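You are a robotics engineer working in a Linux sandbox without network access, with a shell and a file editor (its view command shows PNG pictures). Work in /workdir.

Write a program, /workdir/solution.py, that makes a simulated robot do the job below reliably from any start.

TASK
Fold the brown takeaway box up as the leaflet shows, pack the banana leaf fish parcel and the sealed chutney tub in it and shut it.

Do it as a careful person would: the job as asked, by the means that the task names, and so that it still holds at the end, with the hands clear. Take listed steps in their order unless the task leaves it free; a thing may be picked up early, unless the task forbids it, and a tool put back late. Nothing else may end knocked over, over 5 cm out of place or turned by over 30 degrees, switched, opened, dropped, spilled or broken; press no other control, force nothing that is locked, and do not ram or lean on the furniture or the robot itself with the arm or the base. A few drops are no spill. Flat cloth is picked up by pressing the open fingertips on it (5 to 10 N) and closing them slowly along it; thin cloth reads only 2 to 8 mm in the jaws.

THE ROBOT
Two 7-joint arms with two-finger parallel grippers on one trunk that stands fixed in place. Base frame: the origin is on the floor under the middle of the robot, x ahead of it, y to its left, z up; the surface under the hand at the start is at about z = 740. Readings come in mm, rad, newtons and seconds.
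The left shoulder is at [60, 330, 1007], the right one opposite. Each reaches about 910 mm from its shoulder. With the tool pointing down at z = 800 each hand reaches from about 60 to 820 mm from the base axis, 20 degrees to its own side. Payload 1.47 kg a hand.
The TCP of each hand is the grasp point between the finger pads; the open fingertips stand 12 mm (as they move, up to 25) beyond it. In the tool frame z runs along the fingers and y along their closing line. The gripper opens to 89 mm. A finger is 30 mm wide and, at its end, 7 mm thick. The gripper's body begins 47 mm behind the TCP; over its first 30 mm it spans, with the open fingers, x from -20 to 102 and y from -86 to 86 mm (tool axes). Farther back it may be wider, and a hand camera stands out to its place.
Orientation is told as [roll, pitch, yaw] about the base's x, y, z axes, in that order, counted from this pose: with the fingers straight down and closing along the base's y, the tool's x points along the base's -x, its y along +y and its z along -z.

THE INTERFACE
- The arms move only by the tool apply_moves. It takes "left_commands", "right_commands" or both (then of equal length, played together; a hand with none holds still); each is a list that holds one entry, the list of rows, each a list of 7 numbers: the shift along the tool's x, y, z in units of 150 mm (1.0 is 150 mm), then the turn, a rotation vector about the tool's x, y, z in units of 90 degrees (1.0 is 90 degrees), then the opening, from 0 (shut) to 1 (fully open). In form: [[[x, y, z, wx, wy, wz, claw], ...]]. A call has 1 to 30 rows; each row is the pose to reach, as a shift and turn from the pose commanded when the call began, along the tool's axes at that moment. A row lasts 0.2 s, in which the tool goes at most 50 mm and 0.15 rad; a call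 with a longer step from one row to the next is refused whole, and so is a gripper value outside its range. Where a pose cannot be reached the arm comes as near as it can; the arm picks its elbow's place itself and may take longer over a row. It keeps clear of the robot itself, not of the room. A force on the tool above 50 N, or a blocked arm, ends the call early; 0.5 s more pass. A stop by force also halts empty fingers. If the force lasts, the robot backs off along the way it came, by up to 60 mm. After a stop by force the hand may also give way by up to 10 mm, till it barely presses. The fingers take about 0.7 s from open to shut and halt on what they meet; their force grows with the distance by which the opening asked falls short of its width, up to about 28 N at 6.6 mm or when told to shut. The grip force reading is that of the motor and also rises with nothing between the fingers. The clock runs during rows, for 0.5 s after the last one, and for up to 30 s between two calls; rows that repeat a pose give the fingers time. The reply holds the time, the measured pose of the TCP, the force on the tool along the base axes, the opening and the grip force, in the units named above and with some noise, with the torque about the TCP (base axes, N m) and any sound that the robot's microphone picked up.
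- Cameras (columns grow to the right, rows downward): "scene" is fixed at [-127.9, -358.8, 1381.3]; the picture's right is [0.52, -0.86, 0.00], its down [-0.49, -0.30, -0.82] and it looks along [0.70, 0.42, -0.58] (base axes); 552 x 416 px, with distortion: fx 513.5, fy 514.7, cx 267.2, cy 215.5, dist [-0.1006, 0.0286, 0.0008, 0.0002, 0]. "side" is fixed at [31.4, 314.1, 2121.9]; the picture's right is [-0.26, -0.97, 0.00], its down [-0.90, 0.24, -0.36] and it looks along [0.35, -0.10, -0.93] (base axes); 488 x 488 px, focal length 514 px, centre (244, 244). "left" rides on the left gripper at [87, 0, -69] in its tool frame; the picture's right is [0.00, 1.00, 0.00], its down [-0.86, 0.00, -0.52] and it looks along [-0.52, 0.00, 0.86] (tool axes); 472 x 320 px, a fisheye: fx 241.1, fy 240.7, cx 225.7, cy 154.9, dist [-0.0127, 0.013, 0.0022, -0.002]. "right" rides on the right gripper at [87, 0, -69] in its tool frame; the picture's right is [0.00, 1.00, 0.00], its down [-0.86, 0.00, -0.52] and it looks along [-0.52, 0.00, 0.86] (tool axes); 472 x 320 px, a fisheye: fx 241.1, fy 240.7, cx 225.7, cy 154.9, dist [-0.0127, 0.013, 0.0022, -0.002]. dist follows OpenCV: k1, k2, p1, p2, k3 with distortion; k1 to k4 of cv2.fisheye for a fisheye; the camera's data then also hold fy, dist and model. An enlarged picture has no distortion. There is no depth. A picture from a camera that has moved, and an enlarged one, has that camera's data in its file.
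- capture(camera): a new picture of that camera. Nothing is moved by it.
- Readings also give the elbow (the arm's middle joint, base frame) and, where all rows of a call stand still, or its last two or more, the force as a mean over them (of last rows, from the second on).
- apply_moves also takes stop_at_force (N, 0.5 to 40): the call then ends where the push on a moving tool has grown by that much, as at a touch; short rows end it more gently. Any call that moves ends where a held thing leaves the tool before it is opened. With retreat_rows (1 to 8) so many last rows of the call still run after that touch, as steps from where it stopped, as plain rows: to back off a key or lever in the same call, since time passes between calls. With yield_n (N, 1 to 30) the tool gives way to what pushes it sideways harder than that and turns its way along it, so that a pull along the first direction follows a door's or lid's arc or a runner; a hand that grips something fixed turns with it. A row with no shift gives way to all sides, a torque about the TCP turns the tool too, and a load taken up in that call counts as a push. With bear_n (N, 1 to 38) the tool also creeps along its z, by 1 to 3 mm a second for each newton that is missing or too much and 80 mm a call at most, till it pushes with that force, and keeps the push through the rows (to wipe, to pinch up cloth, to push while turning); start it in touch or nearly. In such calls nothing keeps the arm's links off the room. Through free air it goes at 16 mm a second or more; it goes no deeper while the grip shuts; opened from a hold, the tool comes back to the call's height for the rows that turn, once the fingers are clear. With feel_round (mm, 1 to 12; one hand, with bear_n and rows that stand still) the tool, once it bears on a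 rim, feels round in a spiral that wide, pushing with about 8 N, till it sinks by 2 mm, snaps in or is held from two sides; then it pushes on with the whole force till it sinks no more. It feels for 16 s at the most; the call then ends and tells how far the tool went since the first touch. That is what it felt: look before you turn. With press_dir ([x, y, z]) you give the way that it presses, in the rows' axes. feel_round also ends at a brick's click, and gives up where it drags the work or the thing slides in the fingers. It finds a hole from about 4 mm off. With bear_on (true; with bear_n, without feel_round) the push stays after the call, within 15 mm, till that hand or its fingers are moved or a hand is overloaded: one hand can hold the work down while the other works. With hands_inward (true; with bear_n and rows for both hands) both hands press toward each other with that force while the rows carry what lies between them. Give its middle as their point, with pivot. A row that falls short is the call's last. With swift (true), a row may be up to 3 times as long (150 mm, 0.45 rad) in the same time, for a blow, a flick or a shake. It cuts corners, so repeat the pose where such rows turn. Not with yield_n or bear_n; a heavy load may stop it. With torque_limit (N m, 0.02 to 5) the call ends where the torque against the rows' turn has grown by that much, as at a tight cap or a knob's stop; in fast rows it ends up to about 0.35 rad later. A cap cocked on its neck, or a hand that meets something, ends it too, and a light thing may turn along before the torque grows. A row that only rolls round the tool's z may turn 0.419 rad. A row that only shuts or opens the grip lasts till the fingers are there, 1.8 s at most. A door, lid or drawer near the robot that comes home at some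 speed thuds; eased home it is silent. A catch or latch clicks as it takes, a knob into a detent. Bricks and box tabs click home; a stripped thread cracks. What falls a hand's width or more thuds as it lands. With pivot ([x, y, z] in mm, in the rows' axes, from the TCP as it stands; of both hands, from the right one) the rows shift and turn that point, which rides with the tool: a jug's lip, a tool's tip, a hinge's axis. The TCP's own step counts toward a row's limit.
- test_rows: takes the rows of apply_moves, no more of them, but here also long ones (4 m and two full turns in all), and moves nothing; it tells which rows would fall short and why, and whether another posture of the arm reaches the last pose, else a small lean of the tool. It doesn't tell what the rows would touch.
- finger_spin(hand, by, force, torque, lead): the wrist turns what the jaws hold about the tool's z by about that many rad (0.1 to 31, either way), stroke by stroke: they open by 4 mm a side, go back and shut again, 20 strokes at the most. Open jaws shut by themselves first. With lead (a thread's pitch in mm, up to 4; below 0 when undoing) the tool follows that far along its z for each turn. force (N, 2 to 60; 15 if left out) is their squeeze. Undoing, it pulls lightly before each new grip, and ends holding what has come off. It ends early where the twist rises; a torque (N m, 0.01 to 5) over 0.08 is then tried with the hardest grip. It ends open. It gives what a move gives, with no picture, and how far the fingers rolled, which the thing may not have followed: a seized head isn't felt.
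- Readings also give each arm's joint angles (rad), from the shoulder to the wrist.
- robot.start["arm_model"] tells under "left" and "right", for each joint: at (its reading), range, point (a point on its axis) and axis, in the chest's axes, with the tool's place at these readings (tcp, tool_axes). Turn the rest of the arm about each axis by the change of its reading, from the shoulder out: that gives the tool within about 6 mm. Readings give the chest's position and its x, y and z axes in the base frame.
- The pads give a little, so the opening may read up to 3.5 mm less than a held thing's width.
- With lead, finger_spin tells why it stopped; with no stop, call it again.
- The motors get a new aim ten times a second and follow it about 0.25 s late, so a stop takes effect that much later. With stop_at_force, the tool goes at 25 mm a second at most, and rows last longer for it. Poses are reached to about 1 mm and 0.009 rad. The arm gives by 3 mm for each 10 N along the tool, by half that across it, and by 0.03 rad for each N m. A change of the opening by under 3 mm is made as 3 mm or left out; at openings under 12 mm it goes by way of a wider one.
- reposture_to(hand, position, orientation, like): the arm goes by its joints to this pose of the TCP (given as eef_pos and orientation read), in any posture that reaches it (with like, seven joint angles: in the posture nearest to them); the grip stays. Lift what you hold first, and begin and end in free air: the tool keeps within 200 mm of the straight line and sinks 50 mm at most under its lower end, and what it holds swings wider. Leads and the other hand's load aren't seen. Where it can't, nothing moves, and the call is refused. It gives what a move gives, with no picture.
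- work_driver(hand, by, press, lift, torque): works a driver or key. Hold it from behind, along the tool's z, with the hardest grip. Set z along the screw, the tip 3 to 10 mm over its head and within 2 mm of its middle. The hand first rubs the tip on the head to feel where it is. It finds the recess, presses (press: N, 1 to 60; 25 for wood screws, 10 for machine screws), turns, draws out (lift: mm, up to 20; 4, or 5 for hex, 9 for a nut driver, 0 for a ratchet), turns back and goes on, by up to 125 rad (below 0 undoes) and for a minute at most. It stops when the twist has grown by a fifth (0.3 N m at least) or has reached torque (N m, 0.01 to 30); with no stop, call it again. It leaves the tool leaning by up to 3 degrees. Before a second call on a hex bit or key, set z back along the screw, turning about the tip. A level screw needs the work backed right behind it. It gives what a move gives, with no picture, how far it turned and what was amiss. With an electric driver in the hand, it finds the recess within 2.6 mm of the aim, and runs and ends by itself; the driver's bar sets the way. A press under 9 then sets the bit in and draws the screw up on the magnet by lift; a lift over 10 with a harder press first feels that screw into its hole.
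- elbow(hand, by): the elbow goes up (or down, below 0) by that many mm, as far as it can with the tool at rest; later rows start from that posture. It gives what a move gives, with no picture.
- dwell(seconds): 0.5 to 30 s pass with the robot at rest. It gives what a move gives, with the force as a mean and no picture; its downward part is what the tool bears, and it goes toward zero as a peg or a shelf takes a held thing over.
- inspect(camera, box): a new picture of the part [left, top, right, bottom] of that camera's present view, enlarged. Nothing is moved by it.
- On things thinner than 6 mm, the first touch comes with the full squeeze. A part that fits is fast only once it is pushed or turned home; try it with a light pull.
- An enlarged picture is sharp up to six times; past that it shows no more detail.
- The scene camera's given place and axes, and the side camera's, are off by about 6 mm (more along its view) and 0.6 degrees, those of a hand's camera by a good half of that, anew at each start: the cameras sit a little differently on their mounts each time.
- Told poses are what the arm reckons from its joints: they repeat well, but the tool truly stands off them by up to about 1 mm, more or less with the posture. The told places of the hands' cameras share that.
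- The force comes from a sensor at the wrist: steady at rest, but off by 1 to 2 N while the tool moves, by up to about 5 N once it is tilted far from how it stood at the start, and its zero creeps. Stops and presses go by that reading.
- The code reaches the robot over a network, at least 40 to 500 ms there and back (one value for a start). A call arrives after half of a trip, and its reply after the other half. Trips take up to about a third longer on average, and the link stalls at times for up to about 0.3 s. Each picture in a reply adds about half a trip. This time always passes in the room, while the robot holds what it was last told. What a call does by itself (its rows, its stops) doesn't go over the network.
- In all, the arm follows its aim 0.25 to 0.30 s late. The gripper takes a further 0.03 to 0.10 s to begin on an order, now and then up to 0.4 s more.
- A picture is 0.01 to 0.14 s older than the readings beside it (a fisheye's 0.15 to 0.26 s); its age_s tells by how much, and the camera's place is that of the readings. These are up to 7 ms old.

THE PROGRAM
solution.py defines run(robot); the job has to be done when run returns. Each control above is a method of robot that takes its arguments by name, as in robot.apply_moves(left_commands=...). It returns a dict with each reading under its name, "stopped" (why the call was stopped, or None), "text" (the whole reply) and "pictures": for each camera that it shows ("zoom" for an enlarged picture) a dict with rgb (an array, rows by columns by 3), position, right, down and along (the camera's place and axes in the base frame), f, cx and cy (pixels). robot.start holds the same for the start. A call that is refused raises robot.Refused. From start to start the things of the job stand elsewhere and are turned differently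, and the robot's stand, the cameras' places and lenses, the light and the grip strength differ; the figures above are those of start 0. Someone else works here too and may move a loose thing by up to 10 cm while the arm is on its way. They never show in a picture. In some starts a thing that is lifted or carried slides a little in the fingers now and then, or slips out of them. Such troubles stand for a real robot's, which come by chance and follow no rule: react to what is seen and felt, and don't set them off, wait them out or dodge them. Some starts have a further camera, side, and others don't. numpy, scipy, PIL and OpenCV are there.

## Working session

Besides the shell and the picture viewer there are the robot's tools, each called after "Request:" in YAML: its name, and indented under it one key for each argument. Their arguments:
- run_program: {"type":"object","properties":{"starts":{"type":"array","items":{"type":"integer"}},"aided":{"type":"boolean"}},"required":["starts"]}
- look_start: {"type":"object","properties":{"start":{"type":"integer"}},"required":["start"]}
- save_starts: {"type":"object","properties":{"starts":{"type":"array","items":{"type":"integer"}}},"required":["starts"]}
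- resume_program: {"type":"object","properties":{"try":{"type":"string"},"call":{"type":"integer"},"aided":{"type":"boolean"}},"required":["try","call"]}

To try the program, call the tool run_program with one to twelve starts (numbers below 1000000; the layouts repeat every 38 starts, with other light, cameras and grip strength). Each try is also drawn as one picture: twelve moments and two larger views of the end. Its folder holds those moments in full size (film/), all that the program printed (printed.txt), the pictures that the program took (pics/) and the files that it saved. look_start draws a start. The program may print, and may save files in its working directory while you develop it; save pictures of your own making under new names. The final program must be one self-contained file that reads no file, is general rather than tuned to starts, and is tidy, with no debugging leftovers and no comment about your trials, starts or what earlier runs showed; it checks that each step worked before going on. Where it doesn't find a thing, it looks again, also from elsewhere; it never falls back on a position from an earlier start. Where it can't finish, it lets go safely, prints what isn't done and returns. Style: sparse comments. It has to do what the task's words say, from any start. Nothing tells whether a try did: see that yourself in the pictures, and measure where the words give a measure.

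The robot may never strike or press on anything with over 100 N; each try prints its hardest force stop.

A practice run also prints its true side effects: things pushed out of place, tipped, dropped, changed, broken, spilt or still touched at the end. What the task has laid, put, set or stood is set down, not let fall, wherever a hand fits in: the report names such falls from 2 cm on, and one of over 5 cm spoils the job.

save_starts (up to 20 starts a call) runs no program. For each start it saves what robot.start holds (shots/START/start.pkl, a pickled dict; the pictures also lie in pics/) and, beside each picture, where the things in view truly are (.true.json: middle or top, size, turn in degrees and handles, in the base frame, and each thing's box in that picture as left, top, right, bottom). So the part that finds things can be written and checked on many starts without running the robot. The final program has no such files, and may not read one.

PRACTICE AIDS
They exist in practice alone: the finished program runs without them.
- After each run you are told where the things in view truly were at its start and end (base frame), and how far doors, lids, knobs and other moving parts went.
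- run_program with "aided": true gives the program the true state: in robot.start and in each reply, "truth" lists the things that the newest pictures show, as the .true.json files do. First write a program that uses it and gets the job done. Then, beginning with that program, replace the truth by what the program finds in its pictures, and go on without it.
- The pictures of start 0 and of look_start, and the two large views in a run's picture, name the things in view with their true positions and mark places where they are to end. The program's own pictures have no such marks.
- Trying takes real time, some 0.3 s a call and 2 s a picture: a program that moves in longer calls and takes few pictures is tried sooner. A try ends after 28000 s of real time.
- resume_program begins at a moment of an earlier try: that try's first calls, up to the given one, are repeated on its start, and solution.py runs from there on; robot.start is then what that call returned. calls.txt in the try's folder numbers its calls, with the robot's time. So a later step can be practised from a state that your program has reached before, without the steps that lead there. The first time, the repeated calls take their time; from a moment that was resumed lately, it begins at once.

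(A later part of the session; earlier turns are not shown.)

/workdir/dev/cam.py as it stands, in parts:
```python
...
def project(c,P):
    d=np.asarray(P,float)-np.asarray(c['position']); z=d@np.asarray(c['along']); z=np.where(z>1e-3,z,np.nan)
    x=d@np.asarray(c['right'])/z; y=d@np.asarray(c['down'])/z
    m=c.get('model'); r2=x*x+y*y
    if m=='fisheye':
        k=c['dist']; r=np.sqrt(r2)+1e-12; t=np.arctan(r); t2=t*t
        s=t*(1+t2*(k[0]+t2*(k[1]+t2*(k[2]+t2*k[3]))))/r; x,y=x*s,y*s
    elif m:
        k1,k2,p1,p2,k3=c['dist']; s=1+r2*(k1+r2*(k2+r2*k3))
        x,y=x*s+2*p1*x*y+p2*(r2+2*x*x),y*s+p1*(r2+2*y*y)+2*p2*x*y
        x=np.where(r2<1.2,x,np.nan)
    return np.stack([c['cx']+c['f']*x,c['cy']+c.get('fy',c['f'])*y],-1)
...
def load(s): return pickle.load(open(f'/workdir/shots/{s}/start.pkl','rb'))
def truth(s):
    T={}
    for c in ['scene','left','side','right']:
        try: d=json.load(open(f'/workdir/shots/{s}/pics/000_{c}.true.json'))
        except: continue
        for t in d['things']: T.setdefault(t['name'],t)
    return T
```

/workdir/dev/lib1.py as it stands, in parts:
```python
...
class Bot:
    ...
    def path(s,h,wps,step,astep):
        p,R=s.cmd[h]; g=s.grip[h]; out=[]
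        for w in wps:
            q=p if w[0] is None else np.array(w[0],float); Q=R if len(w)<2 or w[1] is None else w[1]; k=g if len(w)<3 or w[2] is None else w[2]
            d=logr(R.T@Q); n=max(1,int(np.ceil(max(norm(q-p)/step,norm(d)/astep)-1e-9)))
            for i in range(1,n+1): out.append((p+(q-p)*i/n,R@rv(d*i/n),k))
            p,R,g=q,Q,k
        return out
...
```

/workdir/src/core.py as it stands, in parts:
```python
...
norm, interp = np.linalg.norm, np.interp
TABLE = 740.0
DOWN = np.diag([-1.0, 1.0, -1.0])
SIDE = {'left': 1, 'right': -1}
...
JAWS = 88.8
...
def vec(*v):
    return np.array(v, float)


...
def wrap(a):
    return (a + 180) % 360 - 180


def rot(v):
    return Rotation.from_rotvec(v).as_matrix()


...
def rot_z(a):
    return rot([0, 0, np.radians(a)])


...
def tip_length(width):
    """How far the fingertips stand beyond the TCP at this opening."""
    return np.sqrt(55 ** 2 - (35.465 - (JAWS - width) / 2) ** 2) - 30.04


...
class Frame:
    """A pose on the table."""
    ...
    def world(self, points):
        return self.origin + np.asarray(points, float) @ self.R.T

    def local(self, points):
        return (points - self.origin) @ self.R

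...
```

View /workdir/pics/w.png

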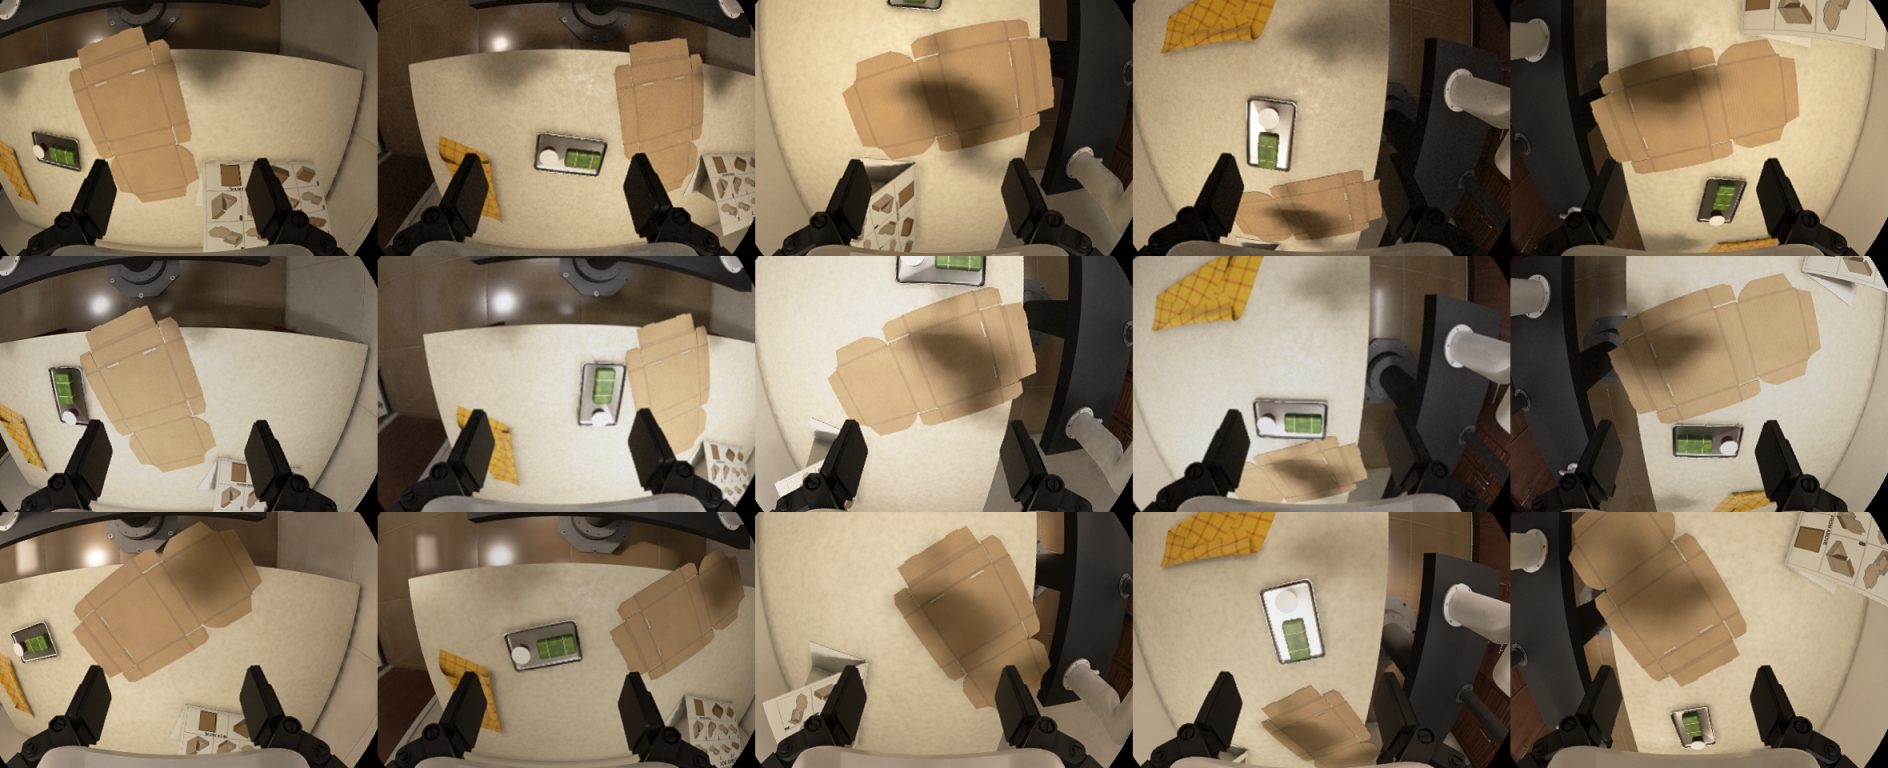

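```bash
cd /workdir/src; cat > /tmp/t.py <<'E'
import sys; sys.path.insert(0,'/workdir/dev')
from cam import *
exec(open('/workdir/src/core.py').read())
np.set_printoptions(precision=2,suppress=True,linewidth=200)
rows=[];ims=[]
for s in list(range(38))+[66,104]:
    S=load(s); T=truth(s); b=T['brown takeaway box']; f=Frame(*b['centre'][:2],b['yaw']); c=S['pictures']['left']
    im=cv2.GaussianBlur(c['rgb'].astype(np.float32),(0,0),1)
    def samp(P):
        uv=project(c,f.world(P)); ok=(uv[:,0]>5)&(uv[:,0]<466)&(uv[:,1]>3)&(uv[:,1]<190)&(f.world(P)[:,0]>340)
        v=im[uv[ok,1].astype(int),uv[ok,0].astype(int)]; L=np.log(v+4)
        return v,np.c_[L.mean(1),L[:,0]-L[:,2],L[:,0]-L[:,1]]
    ys=np.arange(-130,130,3.)
    vi,i=samp(np.array([(sx*x,y,3) for sx in(-1,1) for x in (120,135) for y in ys])); vo,o=samp(np.array([(sx*160,y,0) for sx in(-1,1) for y in ys]))
    if len(o): print(s,np.median(vi,0).round(),np.median(vo,0).round(),np.median(i,0)-np.median(o,0),'table',np.median(o,0)[1:])
    L=np.log(im+4); ims.append(np.clip((L[...,0]-L[...,2]-np.median(o,0)[1])*300+100,0,255)[::2,::2] if len(o) else np.zeros((160,236)))
cv2.imwrite('/workdir/pics/w.png',np.vstack([np.hstack(ims[i:i+8]) for i in range(0,40,8)]))
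E
python3 /tmp/t.py
```

```text
0 [176. 136.  91.] [206. 186. 146.] [-0.3   0.31  0.15] table [0.34 0.1 ]
1 [211. 157. 105.] [239. 208. 167.] [-0.28  0.31  0.14] table [0.35 0.14]
2 [218. 180. 130.] [251. 240. 208.] [-0.29  0.32  0.14] table [0.19 0.04]
3 [209. 172. 120.] [234. 216. 177.] [-0.24  0.27  0.12] table [0.28 0.08]
4 [207. 166. 111.] [204. 185. 156.] [-0.13  0.31  0.14] table [0.29 0.08]
5 [153. 127.  95.] [176. 169. 150.] [-0.29  0.3   0.14] table [0.16 0.04]
6 [176. 141. 101.] [211. 196. 167.] [-0.33  0.31  0.14] table [0.23 0.07]
7 [155. 123.  83.] [187. 171. 136.] [-0.33  0.29  0.14] table [0.31 0.09]
8 [193. 152. 108.] [214. 198. 168.] [-0.26  0.3   0.14] table [0.25 0.08]
9 [239. 190. 136.] [254. 238. 211.] [-0.24  0.37  0.16] table [0.18 0.06]
10 [179. 138.  92.] [205. 183. 146.] [-0.29  0.31  0.14] table [0.33 0.11]
11 [186. 151. 106.] [215. 203. 170.] [-0.3   0.32  0.15] table [0.23 0.06]
12 [178. 140.  99.] [207. 188. 156.] [-0.3   0.29  0.14] table [0.28 0.1 ]
13 [187. 158. 118.] [211. 203. 184.] [-0.27  0.32  0.13] table [0.13 0.04]
14 [213. 165. 111.] [233. 214. 178.] [-0.27  0.37  0.16] table [0.27 0.08]
15 [171. 134.  94.] [200. 183. 150.] [-0.3   0.29  0.14] table [0.28 0.09]
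16 [191. 147. 100.] [227. 204. 164.] [-0.32  0.3   0.15] table [0.32 0.11]
17 [186. 146. 105.] [212. 193. 164.] [-0.28  0.3   0.14] table [0.25 0.1 ]
18 [216. 180. 129.] [246. 233. 197.] [-0.27  0.29  0.12] table [0.22 0.06]
19 [181. 141.  99.] [212. 191. 159.] [-0.31  0.3   0.14] table [0.28 0.1 ]
20 [143. 114.  82.] [173. 159. 134.] [-0.32  0.29  0.14] table [0.25 0.08]
21 [188. 158. 115.] [214. 205. 179.] [-0.27  0.3   0.13] table [0.17 0.04]
22 [216. 177. 122.] [237. 225. 193.] [-0.26  0.35  0.15] table [0.2  0.05]
23 [218. 176. 125.] [245. 231. 199.] [-0.28  0.33  0.14] table [0.21 0.06]
24 [213. 169. 116.] [238. 220. 182.] [-0.27  0.33  0.14] table [0.26 0.08]
25 [177. 137.  98.] [198. 169. 133.] [-0.2   0.22  0.11] table [0.37 0.15]
26 [184. 145. 103.] [200. 181. 156.] [-0.23  0.32  0.14] table [0.24 0.1 ]
27 [142. 115.  85.] [177. 162. 141.] [-0.34  0.27  0.12] table [0.23 0.09]
28 [133. 103.  71.] [158. 139. 115.] [-0.31  0.3   0.14] table [0.33 0.13]
29 [168. 131.  91.] [192. 173. 141.] [-0.28  0.3   0.15] table [0.3 0.1]
30 [176. 149. 110.] [206. 199. 173.] [-0.29  0.3   0.13] table [0.17 0.03]
31 [142. 112.  75.] [174. 158. 124.] [-0.34  0.29  0.13] table [0.33 0.1 ]
32 [169. 127.  82.] [208. 180. 137.] [-0.35  0.3   0.14] table [0.41 0.14]
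33 [249. 206. 149.] [254. 254. 234.] [-0.22  0.42  0.19] table [0.08 0.  ]
34 [173. 134.  90.] [205. 186. 146.] [-0.32  0.3   0.15] table [0.33 0.1 ]
35 [153. 121.  81.] [181. 167. 131.] [-0.31  0.3   0.15] table [0.31 0.08]
36 [192. 154. 108.] [221. 204. 173.] [-0.29  0.32  0.14] table [0.25 0.07]
37 [181. 140.  94.] [215. 194. 153.] [-0.32  0.3   0.14] table [0.33 0.1 ]
66 [153. 116.  79.] [180. 159. 127.] [-0.3   0.3   0.15] table [0.34 0.12]
104 [164. 130.  91.] [175. 160. 129.] [-0.2   0.28  0.13] table [0.3  0.09][ WARN:0@0.775] global loadsave.cpp:1063 imwrite_ Unsupported depth image for selected encoder is fallbacked to CV_8U.
```

View /workdir/pics/w.png

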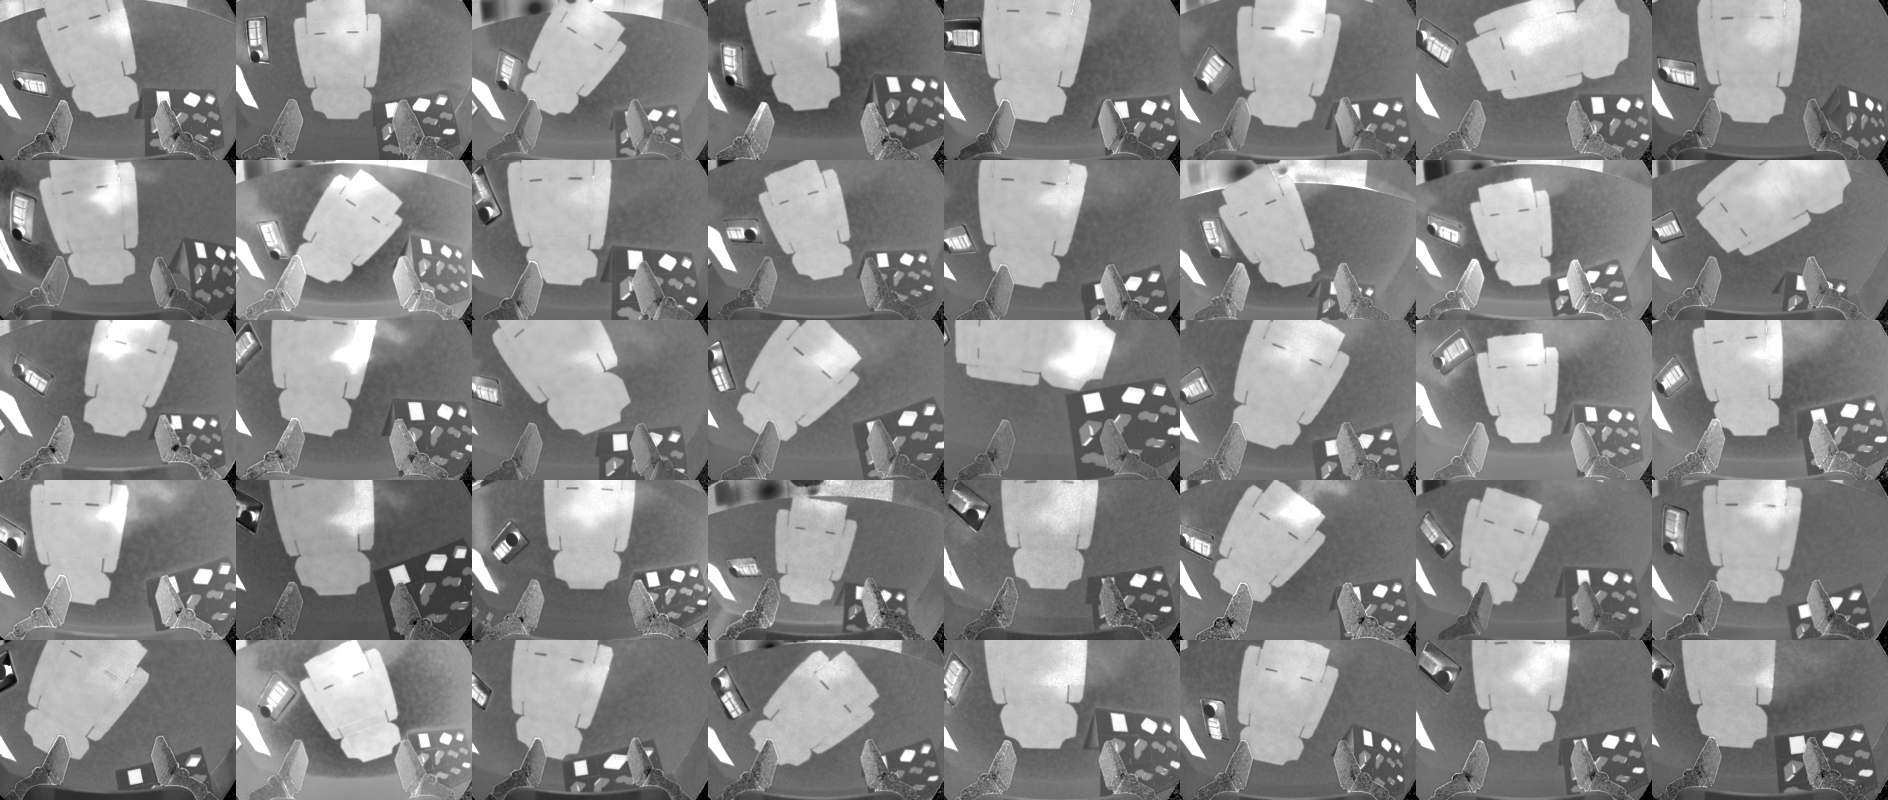

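```bash
cd /workdir/src; cat > vision.py <<'E'
CARD = 2.9
FRONT_HALF = [(0, -191), (95, -191), (95, -141), (149, -141), (149, 141)]
LID_HALF = [(94.4, 142.7), (110, 150), (127, 172), (136.2, 188), (136.2, 275.7), (94.4, 292),
            (89, 299), (78, 340.3), (0, 340.3)]
TRAY_HALF = [(0, -88), (100.5, -88), (100.5, 88)]


def mirrored(half):
    half = np.array(half, float)
    return np.vstack([half, half[::-1] * (-1, 1)])


def both_sides(edges):
    return edges + [((-b[0], b[1]), (-a[0], a[1]), z) for a, b, z in edges]


# Straight stretches of the outline, anticlockwise, each with its height.
LID_EDGES = both_sides([((136.2, 192), (136.2, 271), CARD), ((131, 277.7), (100, 289.8), CARD),
                        ((87.7, 304), (79.3, 335.5), CARD), ((72, 340.3), (0, 340.3), CARD)])
FRONT_EDGES = both_sides([((0, -191), (28, -191), CARD), ((72, -191), (90, -191), CARD),
                          ((95, -186), (95, -150), CARD)])
SIDE_EDGES = both_sides([((149, -76), (149, 76), CARD)])
WALL_EDGES = both_sides([((0, -88), (88, -88), 53), ((100.5, -70), (100.5, 70), 51)])

# What the box looks like at each stage: its footprint and the edges that can be trusted.
SHAPES = {
    'flat': (mirrored(FRONT_HALF + LID_HALF), SIDE_EDGES + FRONT_EDGES + LID_EDGES),
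    'sides': (mirrored(FRONT_HALF[:3] + [(101, -141), (101, 141)] + LID_HALF),
              FRONT_EDGES + LID_EDGES),
    'tray': (mirrored(TRAY_HALF + LID_HALF), WALL_EDGES + LID_EDGES),
    'open': (mirrored(TRAY_HALF + [(105, 270), (0, 270)]), WALL_EDGES),
    'shut': (mirrored(TRAY_HALF + [(0, 88)]), WALL_EDGES + [((88, 88), (-88, 88), 53)]),
}


class Grid:
    """A raster of the table top."""

    def __init__(self, cell, x=(100, 1100), y=(-650, 700)):
        self.cell, self.corner = cell, vec(x[0], y[0])
        self.x, self.y = np.meshgrid(np.arange(*x, cell), np.arange(*y, cell), indexing='ij')

    def points(self, height=0):
        return np.dstack([self.x, self.y, np.full(self.x.shape, TABLE + height)])

    def index(self, xy):
        return (np.asarray(xy)[..., :2] - self.corner) / self.cell

    def fill(self, polygon):
        mask = np.zeros(self.x.shape, np.uint8)
        cv2.fillPoly(mask, [np.int32(self.index(polygon)[:, ::-1] * 16)], 1, shift=4)
        return mask > 0

    def distance(self, mask):
        """Signed distance to the mask, below zero inside it."""
        return self.cell * (ndimage.distance_transform_edt(~mask)
                            - ndimage.distance_transform_edt(mask))

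    def read(self, image, xy):
        return ndimage.map_coordinates(image, np.moveaxis(self.index(xy), -1, 0), order=1,
                                       mode='nearest')


class Shot:
    """A hand camera's picture. fix is the camera's shift and turn on its mount."""

    def __init__(self, picture, tool, width, fix):
        self.camera, self.fix = picture, fix
        self.position = np.array(picture['position'])
        self.axes = np.array([picture[k] for k in ('right', 'down', 'along')]).T
        smooth = cv2.GaussianBlur(picture['rgb'].astype(np.float32), (0, 0), 0.7)
        red, green, blue = np.moveaxis(np.log(smooth + 4), 2, 0)
        self.light, self.warmth, self.green = (red + green + blue) / 3, red - blue, green - red
        self.clear = self.unhidden(tool, width)

    def unhidden(self, tool, width):
        mask = np.zeros(self.light.shape, np.uint8)
        end = tip_length(width)
        blocks = [((-18, 18), (width / 2 - 3, width / 2 + 17), (end - 48, end + 2)),
                  ((-22, 22), (10, width / 2 + 32), (-62, end - 36)),
                  ((-40, 40), (-55, 55), (-66, -46))]
        for block in blocks:
            cloud = np.stack(np.meshgrid(*(np.linspace(*r, 5) for r in block)), -1).reshape(-1, 3)
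            for side in (-1, 1):
                pixels = self.project(tool[0] + (cloud * (1, side, 1)) @ tool[1].T)
                cv2.fillConvexPoly(mask, cv2.convexHull(np.int32(pixels)), 1)
        v, u = np.indices(mask.shape)
        c = self.camera
        return (mask == 0) & (np.hypot(u - c['cx'], v - c['cy']) < c['f'])

    def project(self, points, fix=None):
        c, fix = self.camera, self.fix if fix is None else fix
        d = ((points - self.position) @ self.axes - fix[:3]) @ rot(np.radians(fix[3:]))
        across = norm(d[..., :2], axis=-1) + 1e-9
        t = np.minimum(np.arctan2(across, d[..., 2]), 1.4)
        t = t * np.polyval([*c['dist'][::-1], 1], t * t)
        return d[..., :2] * (t / across)[..., None] * (c['f'], c['fy']) + (c['cx'], c['cy'])

    @staticmethod
    def read(image, pixels):
        return ndimage.map_coordinates(np.float32(image), np.moveaxis(pixels, -1, 0)[::-1], order=1)

    def plan(self, grid, height=0):
        """The picture laid on a level plane: where it shows that, then light, warmth and green."""
        pixels = self.project(grid.points(height))
        seen = self.read(self.clear, pixels) > 0.99
        return seen, *(self.read(c, pixels) for c in (self.light, self.warmth, self.green))

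    def table_colour(self):
        """Light and warmth of the table top, the largest of the bright and pale things."""
        bright = self.clear & (self.light > np.percentile(self.light[self.clear], 90) - 0.35)
        pale = bright & (self.warmth < np.percentile(self.warmth[bright], 20) + 0.17)
        return np.median(self.light[pale]), np.median(self.warmth[pale])


def rough_pose(shots, shape, yaws):
    """Slides the footprint over what is card brown; returns the best frame and its match."""
    grid = Grid(8)
    brown = count = 0
    for shot in shots:
        seen, light, warmth, _ = shot.plan(grid)
        table_light, table_warmth = shot.table_colour()
        card = (warmth > table_warmth + 0.18) & (warmth < table_warmth + 0.7)
        seen &= light > table_light - 0.9
        brown, count = brown + seen * np.where(card, 1.0, -1.0), count + seen
    brown = np.float32(brown / np.maximum(count, 1))
    patch, best = Grid(8, (-400, 401), (-400, 401)), (-np.inf, None)
    for yaw in yaws:
        inside = patch.fill(SHAPES[shape][0] @ rot_z(yaw)[:2, :2].T)
        kernel = np.float32(2.0 * inside - ndimage.binary_dilation(inside, iterations=4))
        score = cv2.filter2D(brown, -1, kernel, borderType=cv2.BORDER_CONSTANT)
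        score /= np.abs(kernel).sum()
        i = np.unravel_index(score.argmax(), score.shape)
        if score[i] > best[0]:
            best = score[i], Frame(grid.x[i], grid.y[i], wrap(yaw))
    return best[::-1]


def edge_matches(shot, frame, edges, reach):
    """For points on the edges, where the picture goes over from card to table."""
    points, along = [], []
    for a, b, z in edges:
        a, b = vec(*a, 0), vec(*b, 0)
        d = (b - a) / norm(b - a)
        outside = (frame.local(shot.position) - a) @ (d[1], -d[0], 0) > 0
        run = np.linspace(a, b, int(norm(b - a) / 5) + 2) + (0, 0, 0 if outside else z)
        points += list(run)
        along += [d] * len(run)
    points, along = np.array(points), np.array(along)
    pixels = shot.project(frame.world(points))
    tangent = shot.project(frame.world(points + along)) - pixels
    normal = tangent[:, ::-1] * (-1, 1) / norm(tangent, axis=1)[:, None]
    offsets = np.arange(-reach - 4, reach + 4.1, 0.5)
    line = pixels[:, None] + offsets[:, None] * normal[:, None]
    warmth, light = shot.read(shot.warmth, line), shot.read(shot.light, line)
    fall = -ndimage.gaussian_filter1d(warmth, 2, axis=1, order=1)
    i, k = np.arange(len(line)), fall[:, 8:-8].argmax(axis=1) + 8
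    before, peak, after = (fall[i, k + j] for j in (-1, 0, 1))
    shift = np.clip((after - before) / np.maximum(4 * peak - 2 * (before + after), 1e-6), -1, 1)
    found = pixels + (offsets[k] + shift / 2)[:, None] * normal
    step = warmth[i, k - 7] - warmth[i, k + 7]
    visible = shot.read(shot.clear, line).min(axis=1) > 0.99
    good = visible & (step > 0.16) & (step < 0.7) & (light[i, k + 7] > light[i, k - 7] - 0.05)
    return points[good], found[good], normal[good]


def fit_pose(shots, frame, edges, calibrate=False):
    """Fits the edges to the pictures. Returns the frame, the camera's fix and the inliers."""
    x = np.r_[frame.pose, shots[0].fix][:9 if calibrate else 3]
    for reach in (16, 8, 4, 3):
        fix = x[3:] if calibrate else shots[0].fix
        for shot in shots:
            shot.fix = fix
        matches = [edge_matches(s, Frame(*x[:3]), edges, reach) for s in shots]

        def misses(x):
            pose, new_fix = Frame(*x[:3]), x[3:] if calibrate else None
            return np.concatenate([((s.project(pose.world(p), new_fix) - found) * n).sum(axis=1)
                                   for s, (p, found, n) in zip(shots, matches)])

        def cost(x):
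            return np.r_[misses(x), x[3:6] / 4, x[6:] / 0.4]

        if len(misses(x)) < 20:
            return frame, fix, np.zeros((0, 3))
        x = least_squares(cost, x, loss='cauchy', f_scale=reach / 4).x
    points = np.vstack([m[0] for m in matches])
    return Frame(*x[:3]), x[3:] if calibrate else fix, points[np.abs(misses(x)) < 1]


E
cat > tv.py <<'E'
import sys,pickle,time,glob; sys.path.insert(0,'/workdir/dev')
from cam import load,truth
for f in ('core','vision'): exec(open(f'/workdir/src/{f}.py').read())
np.set_printoptions(precision=2,suppress=True,linewidth=200)
def tpose(T):
    b=T['brown takeaway box']; yaw=b['yaw']
    for n,k in (('lid',0),('back wall',0),('front wall',180)):
        n='brown takeaway box '+n
        if n in T:
            a=T[n]['axis']; y=np.degrees(np.arctan2(a[1],a[0]))+k; yaw=yaw+wrap(y-yaw); break
    return vec(*b['centre'][:2],yaw)
def survey(s):
    o,T=pickle.load(open(sorted(glob.glob(f'/workdir/runs/*_start{s}/survey.pkl'))[-1],'rb'))
    return {h:[Shot(c,p,JAWS,np.zeros(6)) for k,c,p in o if k==h] for h in SIDE},T
def startshot(s,h):
    S=load(s); r=Rotation.from_euler('xyz',S[h+'_orientation']).as_matrix()@DOWN
    return Shot(S['pictures'][h],(np.array(S[h+'_eef_pos']),r),JAWS,np.zeros(6))
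E
cat > /tmp/t.py <<'E'
exec(open('/workdir/src/tv.py').read())
ims=[]
for s in (0,13,15):
    sh,T=survey(s); t=time.time()
    f,sc=rough_pose(sh['left'],'flat',range(0,360,4)); t1=time.time()
    g,fix,inl=fit_pose(sh['left'],f,SHAPES['flat'][1],True)
    print(s,f.pose-tpose(T),sc,g.pose-tpose(T),fix,len(inl),t1-t,time.time()-t1,[x.table_colour() for x in sh['left']][0])
    E=SHAPES['flat'][1]
    for x in sh['left']:
        r=[]
        for e in E:
            p,fo,n=edge_matches(x,g,[e],3)
            r.append(np.median(((fo-x.project(g.world(p)))*n).sum(1)) if len(p)>2 else np.nan)
        print('   ',np.array(r))
        im=x.camera['rgb'].copy(); im[~x.clear]//=2; im[~x.clear,0]+=60
        for u in edge_matches(x,g,E,3)[1]: im[int(round(u[1])),int(round(u[0]))]=(255,0,0)
        ims.append(im)
cv2.imwrite('/workdir/pics/w.png',np.vstack([np.hstack(ims[i:i+3]) for i in (0,3,6)])[...,::-1])
E
python3 /tmp/t.py
```

```text
0 [-1.  -2.   0.1] 0.8668176 [ 2.37 -1.73  0.53] [-0.71  1.28 -5.42 -0.38  0.09 -0.25] 471 0.20039987564086914 0.06752896308898926 (np.float32(5.078577), np.float32(0.3633778))
    [ 0.01 -0.09  0.25   nan  0.08   nan   nan   nan   nan  0.11   nan  0.02  0.05  0.15  0.12  0.02]
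    [-0.12 -0.07   nan   nan -0.06   nan   nan   nan  0.05  0.01  0.07 -0.01  0.03 -0.18 -0.12 -0.01]
    [-0.08 -0.06   nan   nan -0.01   nan   nan   nan  0.06  0.02  0.05  0.02  0.15 -0.02  0.07  0.07]
13 [-5.    0.   -1.89] 0.8679307 [2.42 1.67 0.31] [ 2.87 -1.32 -2.67  0.12 -0.04 -0.33] 405 0.18701386451721191 0.07490229606628418 (np.float32(5.2225056), np.float32(0.17548656))
    [-0.   -0.08   nan   nan -0.14   nan   nan   nan  0.1    nan   nan   nan -0.03 -0.06  0.15   nan]
    [-0.02 -0.05   nan   nan -0.24   nan   nan   nan  0.16 -0.04  0.06 -0.04  0.13   nan   nan   nan]
    [-0.04 -0.06   nan   nan -0.27   nan   nan  0.48  0.09 -0.02  0.08 -0.01  0.06  0.02  0.07  0.02]
15 [-6.    0.   -0.74] 0.83016986 [-0.49 -1.04 -0.19] [ 4.85  3.7  -6.74 -0.12  0.36  0.07] 350 0.18442702293395996 0.06423711776733398 (np.float32(5.1533165), np.float32(0.3076105))
    [-0.16 -0.1    nan   nan -0.11  0.39  0.44 -0.05  0.    0.46  0.2   0.42   nan   nan   nan   nan]
    [-0.01 -0.11  0.06  0.08 -0.36  0.02  0.07 -0.13  0.05  0.29   nan   nan   nan   nan   nan   nan]
    [-0.04 -0.06  0.04  0.03 -0.29  0.05  0.06 -0.26   nan   nan   nan   nan   nan   nan   nan   nan]
```

View /workdir/pics/w.png

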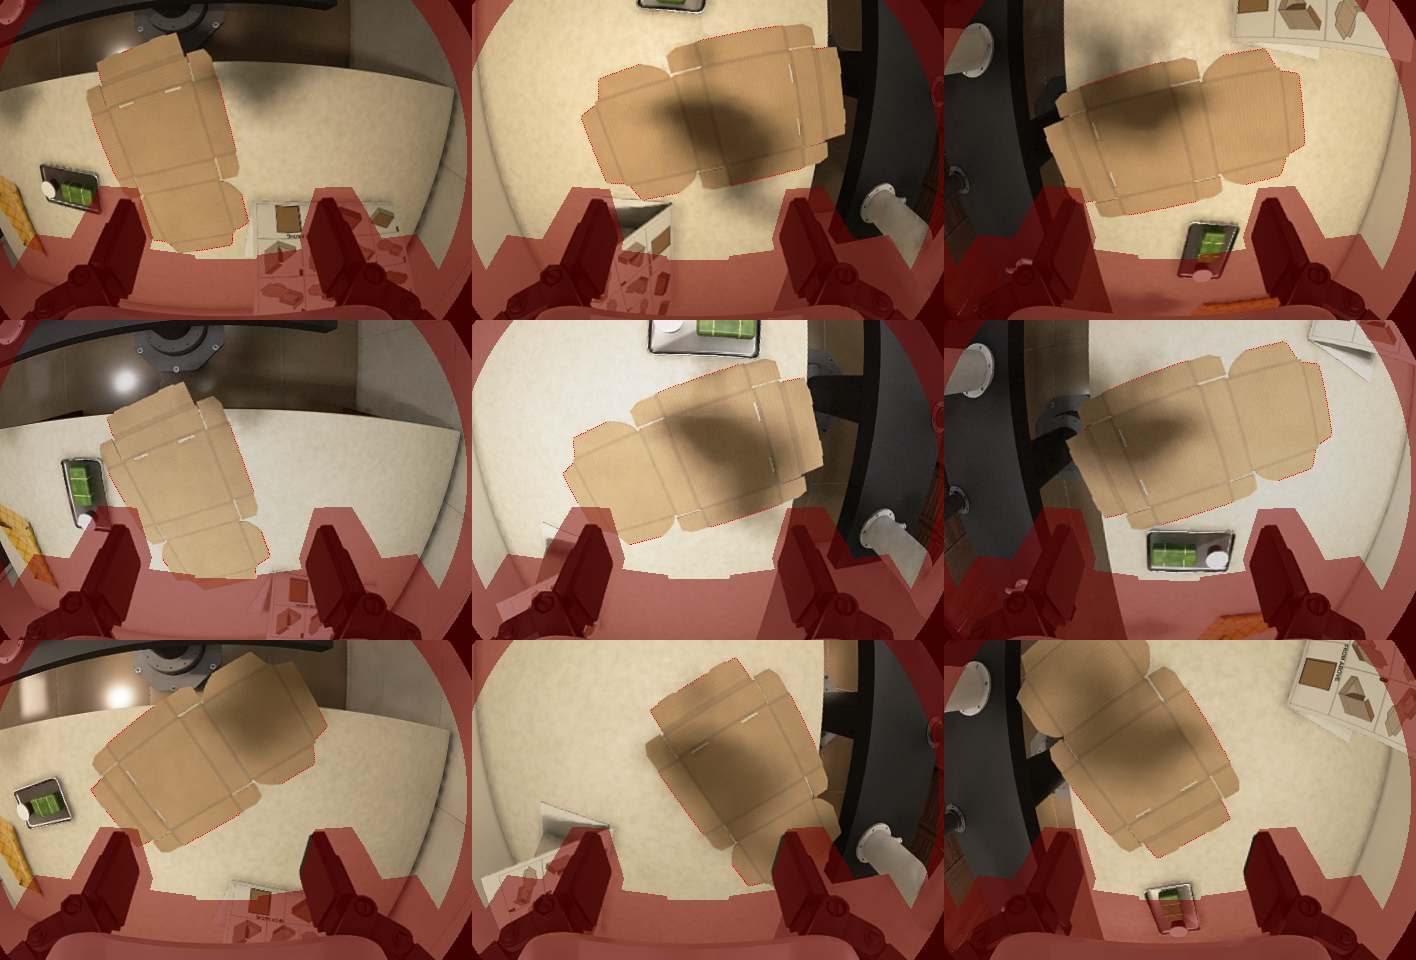

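```bash
cd /workdir/src; python3 - <<'E'
import re
s=open('vision.py').read()
s=s.replace("""        blocks = [((-18, 18), (width / 2 - 3, width / 2 + 17), (end - 48, end + 2)),
                  ((-22, 22), (10, width / 2 + 32), (-62, end - 36)),
                  ((-40, 40), (-55, 55), (-66, -46))]""","""        blocks = [((-17, 17), (width / 2 - 2, width / 2 + 14), (end - 46, end + 1)),
                  ((-14, 14), (width / 4 + 8, width / 2 + 26), (-60, end - 40)),
                  ((-22, 22), (-55, 55), (-66, -46))]""")
open('vision.py','w').write(s)
E
cat >> tv.py <<'E'
import os
if os.path.exists('/workdir/src/local.pkl'): LOC=pickle.load(open('/workdir/src/local.pkl','rb'))
def tfine(T):
    N=[n for n in LOC if n in T]; W=np.array([T[n]['centre'] for n in N])[:,:2]; L=np.array([LOC[n] for n in N])
    return least_squares(lambda x:(Frame(*x).world(L)[:,:2]-W).ravel(),tpose(T)).x
E
cat > /tmp/t.py <<'E'
exec(open('/workdir/src/tv.py').read())
TT=[truth(s) for s in range(38)]; P=[tpose(T) for T in TT]
for it in range(3):
    acc={}
    for T,p in zip(TT,P):
        for n,t in T.items():
            if n.startswith('brown') and 'centre' in t: acc.setdefault(n,[]).append(Frame(*p).local(np.array(t['centre'])))
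    LOC={n:np.mean(v,0) for n,v in acc.items()}
    P=[tfine(T) for T in TT]
for n in LOC: print(n,LOC[n],np.std(acc[n],0))
pickle.dump(LOC,open('/workdir/src/local.pkl','wb'))
for s in (0,13,15):
    sh,T=survey(s); f,sc=rough_pose(sh['left'],'flat',range(0,360,4)); g,fix,inl=fit_pose(sh['left'],f,SHAPES['flat'][1],True)
    print(s,g.pose-P[s],fix)
E_=SHAPES['flat'][1]; R=[]; D=[]
for s in range(38):
    x=startshot(s,'left'); g=Frame(*P[s]); r=[]
    f,sc=rough_pose([x],'flat',range(0,360,4)); g2,fix,inl=fit_pose([x],f,E_,True); D.append(np.r_[g2.pose-P[s],fix,sc,len(inl)])
    for e in E_:
        p,fo,n=edge_matches(x,g,[e],8)
        d=vec(*e[1],0)-vec(*e[0],0); o=vec(d[1],-d[0],0)/norm(d)
        if len(p)>2:
            k=((x.project(g.world(p+o))-x.project(g.world(p)))*n).sum(1)
            r.append(np.median(((fo-x.project(g.world(p)))*n).sum(1)/k))
        else: r.append(np.nan)
    R.append(r)
R=np.array(R)
for e,m,sd,n in zip(E_,np.nanmean(R,0),np.nanstd(R,0),(~np.isnan(R)).sum(0)): print(e,'%.1f +- %.1f'%(m,sd/np.sqrt(n)),n)
D=np.array(D); print(np.median(D,0),D.std(0),D.min(0),D.max(0),sep='\n')
E
python3 /tmp/t.py 2>&1 | grep -v Warn
```

```text
brown takeaway box [-0.    0.01  1.  ] [0.29 0.26 0.  ]
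brown takeaway box right side [124.24  -0.17   1.  ] [0.32 0.24 0.  ]
brown takeaway box right front ear [ 123.78 -112.63    1.  ] [0.28 0.26 0.  ]
brown takeaway box left side [-124.22    0.22    1.  ] [0.27 0.29 0.  ]
brown takeaway box left back ear [-123.81  111.41    1.  ] [0.27 0.26 0.  ]
brown takeaway box left front ear [-124.2  -112.25    1.  ] [0.2  0.29 0.  ]
brown takeaway box right back ear [124.14 111.01   1.  ] [0.31 0.29 0.  ]
brown takeaway box back wall [  0.08 111.84   1.  ] [0.3  0.26 0.  ]
brown takeaway box front wall [  -0.19 -111.89    1.  ] [0.25 0.24 0.  ]
brown takeaway box wall top [  -0.26 -140.14    1.  ] [0.26 0.28 0.  ]
brown takeaway box inner wall [  -0.28 -167.98    1.  ] [0.27 0.23 0.  ]
brown takeaway box left lid wing [-113.61  221.57    1.  ] [0.23 0.23 0.  ]
brown takeaway box right lid wing [114.21 221.44   1.  ] [0.25 0.28 0.  ]
brown takeaway box lid [  0.29 218.24   1.  ] [0.19 0.28 0.  ]
brown takeaway box lid flap [  0.86 320.64   1.  ] [0. 0. 0.]
0 [ 2.54 -1.14  0.61] [-0.62  1.26 -5.42 -0.38  0.08 -0.23]
13 [2.69 1.22 0.23] [ 2.76 -1.59 -2.63  0.08 -0.02 -0.35]
15 [-0.1  -0.71 -0.21] [ 4.73  3.77 -6.73 -0.11  0.37  0.07]
((149, -76), (149, 76), 2.9) 1.3 +- 0.5 38
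((-149, 76), (-149, -76), 2.9) -1.4 +- 0.4 37
((0, -191), (28, -191), 2.9) 4.0 +- 0.8 13
((72, -191), (90, -191), 2.9) 4.2 +- 1.2 10
((95, -186), (95, -150), 2.9) 0.9 +- 0.7 19
((-28, -191), (0, -191), 2.9) 3.9 +- 0.8 14
((-90, -191), (-72, -191), 2.9) 4.1 +- 0.8 16
((-95, -150), (-95, -186), 2.9) -0.7 +- 0.6 19
((136.2, 192), (136.2, 271), 2.9) 1.5 +- 0.6 30
((131, 277.7), (100, 289.8), 2.9) -1.5 +- 0.6 22
((87.7, 304), (79.3, 335.5), 2.9) 1.1 +- 0.6 26
((72, 340.3), (0, 340.3), 2.9) -1.7 +- 0.6 32
((-136.2, 271), (-136.2, 192), 2.9) -2.0 +- 0.5 35
((-100, 289.8), (-131, 277.7), 2.9) -1.5 +- 0.5 33
((-79.3, 335.5), (-87.7, 304), 2.9) -2.7 +- 0.6 31
((0, 340.3), (-72, 340.3), 2.9) -1.4 +- 0.5 33
[ -0.69  -1.21  -0.17  -0.     0.65  -2.98   0.01  -0.    -0.     0.75 151.5 ]
[ 2.93  3.27  0.23  0.    0.67  4.72  0.23  0.23  0.06  0.08 21.68]
[ -7.68  -9.04  -0.51  -0.01  -0.91 -12.56  -0.69  -0.46  -0.1    0.56 106.  ]
[  5.39   4.15   0.62   0.     1.01   6.4    0.4    0.79   0.1    0.89 204.  ]
```

```bash
cd /workdir/src; cat > /tmp/t.py <<'E'
exec(open('/workdir/src/tv.py').read())
acc=0;n=0
X,Y=np.meshgrid(np.arange(-165,165,.5),np.arange(355,-210,-.5))
E_=[e for e in SHAPES['flat'][1] if e[0][1]!=-191]+both_sides([((110,-141),(140,-141),CARD)])[:0]
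for s in range(38):
    x=startshot(s,'left'); T=truth(s); g=Frame(*tfine(T))
    g2,fix,inl=fit_pose([x],g,E_,True); x.fix=fix
    P=g2.world(np.dstack([X,Y,X*0+2.9])); u=x.project(P); ok=(x.read(x.clear,u)>.99)&(P[...,0]>(240 if s in (1,5,11,12,14,19,22,24,29,30,32,33,35,37) else 345))
    acc=acc+ok*(x.read(x.warmth,u)-x.table_colour()[1]); n=n+ok
im=acc/np.maximum(n,1)
v=cv2.cvtColor(np.uint8(np.clip(im*500+40,0,255)),cv2.COLOR_GRAY2BGR)
cv2.polylines(v,[np.int32(np.c_[(SHAPES['flat'][0][:,0]+165)*2,(355-SHAPES['flat'][0][:,1])*2])],True,(0,0,255),1)
cv2.imwrite('/workdir/pics/w.png',v)
def cross(prof,co):
    m=(np.median(prof[:5])+np.median(prof[-5:]))/2; i=np.argmax((prof-m)*np.sign(prof[0]-m)<0); return co[i-1]+(co[i]-co[i-1])*(m-prof[i-1])/(prof[i]-prof[i-1])
for x0 in range(-90,91,10):
    j=int((x0+165)*2); r=(Y[:,0]<-182); print(x0,round(cross(im[r,j-3:j+4].mean(1),Y[r,0]),1),end='; ')
E
python3 /tmp/t.py 2>&1 | grep -v Warn
```

```text
-90 -193.5; -80 -193.7; -70 -195.7; -60 -196.6; -50 -196.5; -40 -196.0; -30 -193.6; -20 -193.8; -10 -193.6; 0 -193.6; 10 -193.7; 20 -193.7; 30 -193.8; 40 -195.9; 50 -196.6; 60 -196.5; 70 -196.0; 80 -193.3; 90 -193.4; 
```

View /workdir/pics/w.png

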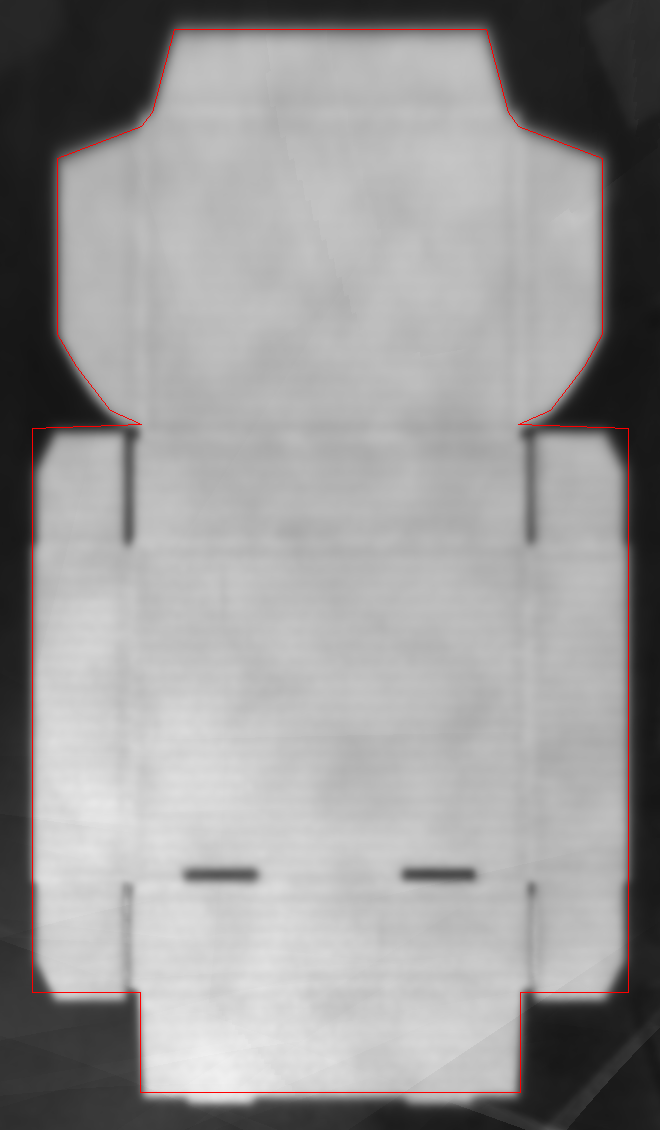

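```bash
cd /workdir/src; python3 - <<'E'
s=open('vision.py').read()
a=s.index('FRONT_HALF ='); b=s.index('TRAY_HALF =')
s=s[:a]+"""FRONT_HALF = [(0, -192), (95, -192), (95, -142), (149, -142), (149, 141)]
LID_HALF = [(95, 143), (110, 151), (127, 173), (136, 189), (136, 277), (94, 293), (89, 300),
            (78, 342), (0, 342)]
"""+s[b:]
a=s.index('LID_EDGES ='); b=s.index('SIDE_EDGES =')
s=s[:a]+"""LID_EDGES = both_sides([((136, 194), (136, 272), CARD), ((131, 279), (100, 291), CARD),
                        ((87.3, 305), (79, 337), CARD), ((72, 341.8), (0, 341.8), CARD)])
FRONT_EDGES = both_sides([((0, -192.2), (30, -192.2), CARD), ((95, -187), (95, -150), CARD)])
"""+s[b:]
open('vision.py','w').write(s)
E
cat > room.py <<'E'
class Room:
    """Where the table's near edge is, and how far any spot is from the things around."""

    def __init__(self, shots, frame, shape):
        grid = self.grid = Grid(4)
        own = grid.distance(grid.fill(frame.world(flat_points(SHAPES[shape][0])))) < 9
        plans = [shot.plan(grid) for shot in shots]
        self.edge = self.near_edge(shots, plans, own)
        votes = count = leaf = 0
        for shot, (seen, _, _, green) in zip(shots, plans):
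            offset = grid.points() - shot.position
            seen = seen & (norm(offset[..., :2], axis=2) < -1.7 * offset[..., 2])
            seen &= grid.x > self.edge + 12
            sharp = ((ndimage.gaussian_gradient_magnitude(shot.light, 1) > 0.035)
                     | (ndimage.gaussian_gradient_magnitude(shot.warmth, 1) > 0.022))
            sharp = (shot.read(sharp, shot.project(grid.points())) > 0.5) & seen & ~own
            votes, count = votes + seen * self.solid(sharp), count + seen
            leaf = leaf + seen * (green > 0.1)
        things = (votes >= 0.5 * count) & (grid.x > self.edge + 12) & ~own
        things = ndimage.binary_opening(things, iterations=2)
        leaf = ndimage.binary_opening(things & (leaf >= np.maximum(0.5 * count, 1)), iterations=2)
        tray = grid.distance(leaf) < 130 if leaf.any() else leaf
        things |= grid.x < 140
        self.any, self.tall = grid.distance(things), grid.distance(things & ~tray & (grid.x > 140))

    def near_edge(self, shots, plans, own):
        table = count = 0
        for shot, (seen, light, warmth, _) in zip(shots, plans):
            table_light, table_warmth = shot.table_colour()
            seen = seen & ~own & (np.abs(self.grid.y) < 400)
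            pale = (light > table_light - 0.7) & (warmth < table_warmth + 0.2)
            table, count = table + (seen & pale).sum(axis=1), count + seen.sum(axis=1)
        share = (table + 0.5) / (count + 1)
        return self.grid.x[np.cumsum(share[:110] - 0.5).argmin(), 0] + 2

    def solid(self, sharp):
        labels, _ = ndimage.label(sharp, np.ones((3, 3)))
        sharp = sharp & (np.bincount(labels.ravel())[labels] > 12)
        grown = ndimage.binary_fill_holes(self.grid.distance(sharp) < 36)
        return self.grid.distance(grown) < -36


def flat_points(xy):
    return np.c_[xy, np.zeros(len(xy))]


E
cat > /tmp/t.py <<'E'
exec(open('/workdir/src/tv.py').read()); exec(open('/workdir/src/room.py').read())
ims=[]
def draw(room,shots,f,tag):
    g=room.grid; im=np.zeros(g.x.shape+(3,),np.uint8)
    for x in shots[::-1]:
        u=x.project(g.points()); ok=x.read(x.clear,u)>.99
        im[ok]=np.dstack([x.read(x.camera['rgb'][...,k],u) for k in range(3)])[ok]
    im[np.abs(room.any)<5]=(0,0,255); im[np.abs(room.tall)<5]=(255,0,0); im[np.abs(g.x-room.edge)<3]=(0,255,0)
    im=np.ascontiguousarray(im[::-1,::-1,::-1]); cv2.putText(im,tag,(4,14),0,.5,(0,255,255)); return im
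for s in (0,13,15):
    sh,T=survey(s); f,sc=rough_pose(sh['left'],'flat',range(0,360,4)); g,fix,inl=fit_pose(sh['left'],f,SHAPES['flat'][1],True)
    print(s,g.pose-tfine(T),fix); t=time.time()
    shots=sh['left']+sh['right'][:1]; room=Room(shots,g,'flat'); print(time.time()-t); ims.append(draw(room,shots,g,f'{s} {room.edge}'))
for s in range(0,38):
    shots=[startshot(s,h) for h in SIDE]; g=Frame(*tfine(truth(s)))
    for x in shots: fit_pose([x],g,SHAPES['flat'][1],True)
    if len(ims)<20: room=Room(shots,g,'flat'); ims.append(draw(room,shots,g,f'{s} {room.edge}'))
cv2.imwrite('/workdir/pics/w.png',np.vstack([np.hstack(ims[i:i+5]) for i in range(0,20,5)]))
E
python3 /tmp/t.py 2>&1 | grep -v Warn
```

```text
0 [ 1.16 -1.23  0.46] [ 0.16  0.88 -5.5  -0.41 -0.02 -0.08]
0.2345113754272461
13 [1.22 0.68 0.2 ] [ 2.87 -1.53 -2.44  0.09 -0.04 -0.34]
0.19817709922790527
15 [-0.38 -0.31 -0.25] [ 2.83  2.65 -7.7  -0.23  0.58  0.08]
0.19866657257080078
```

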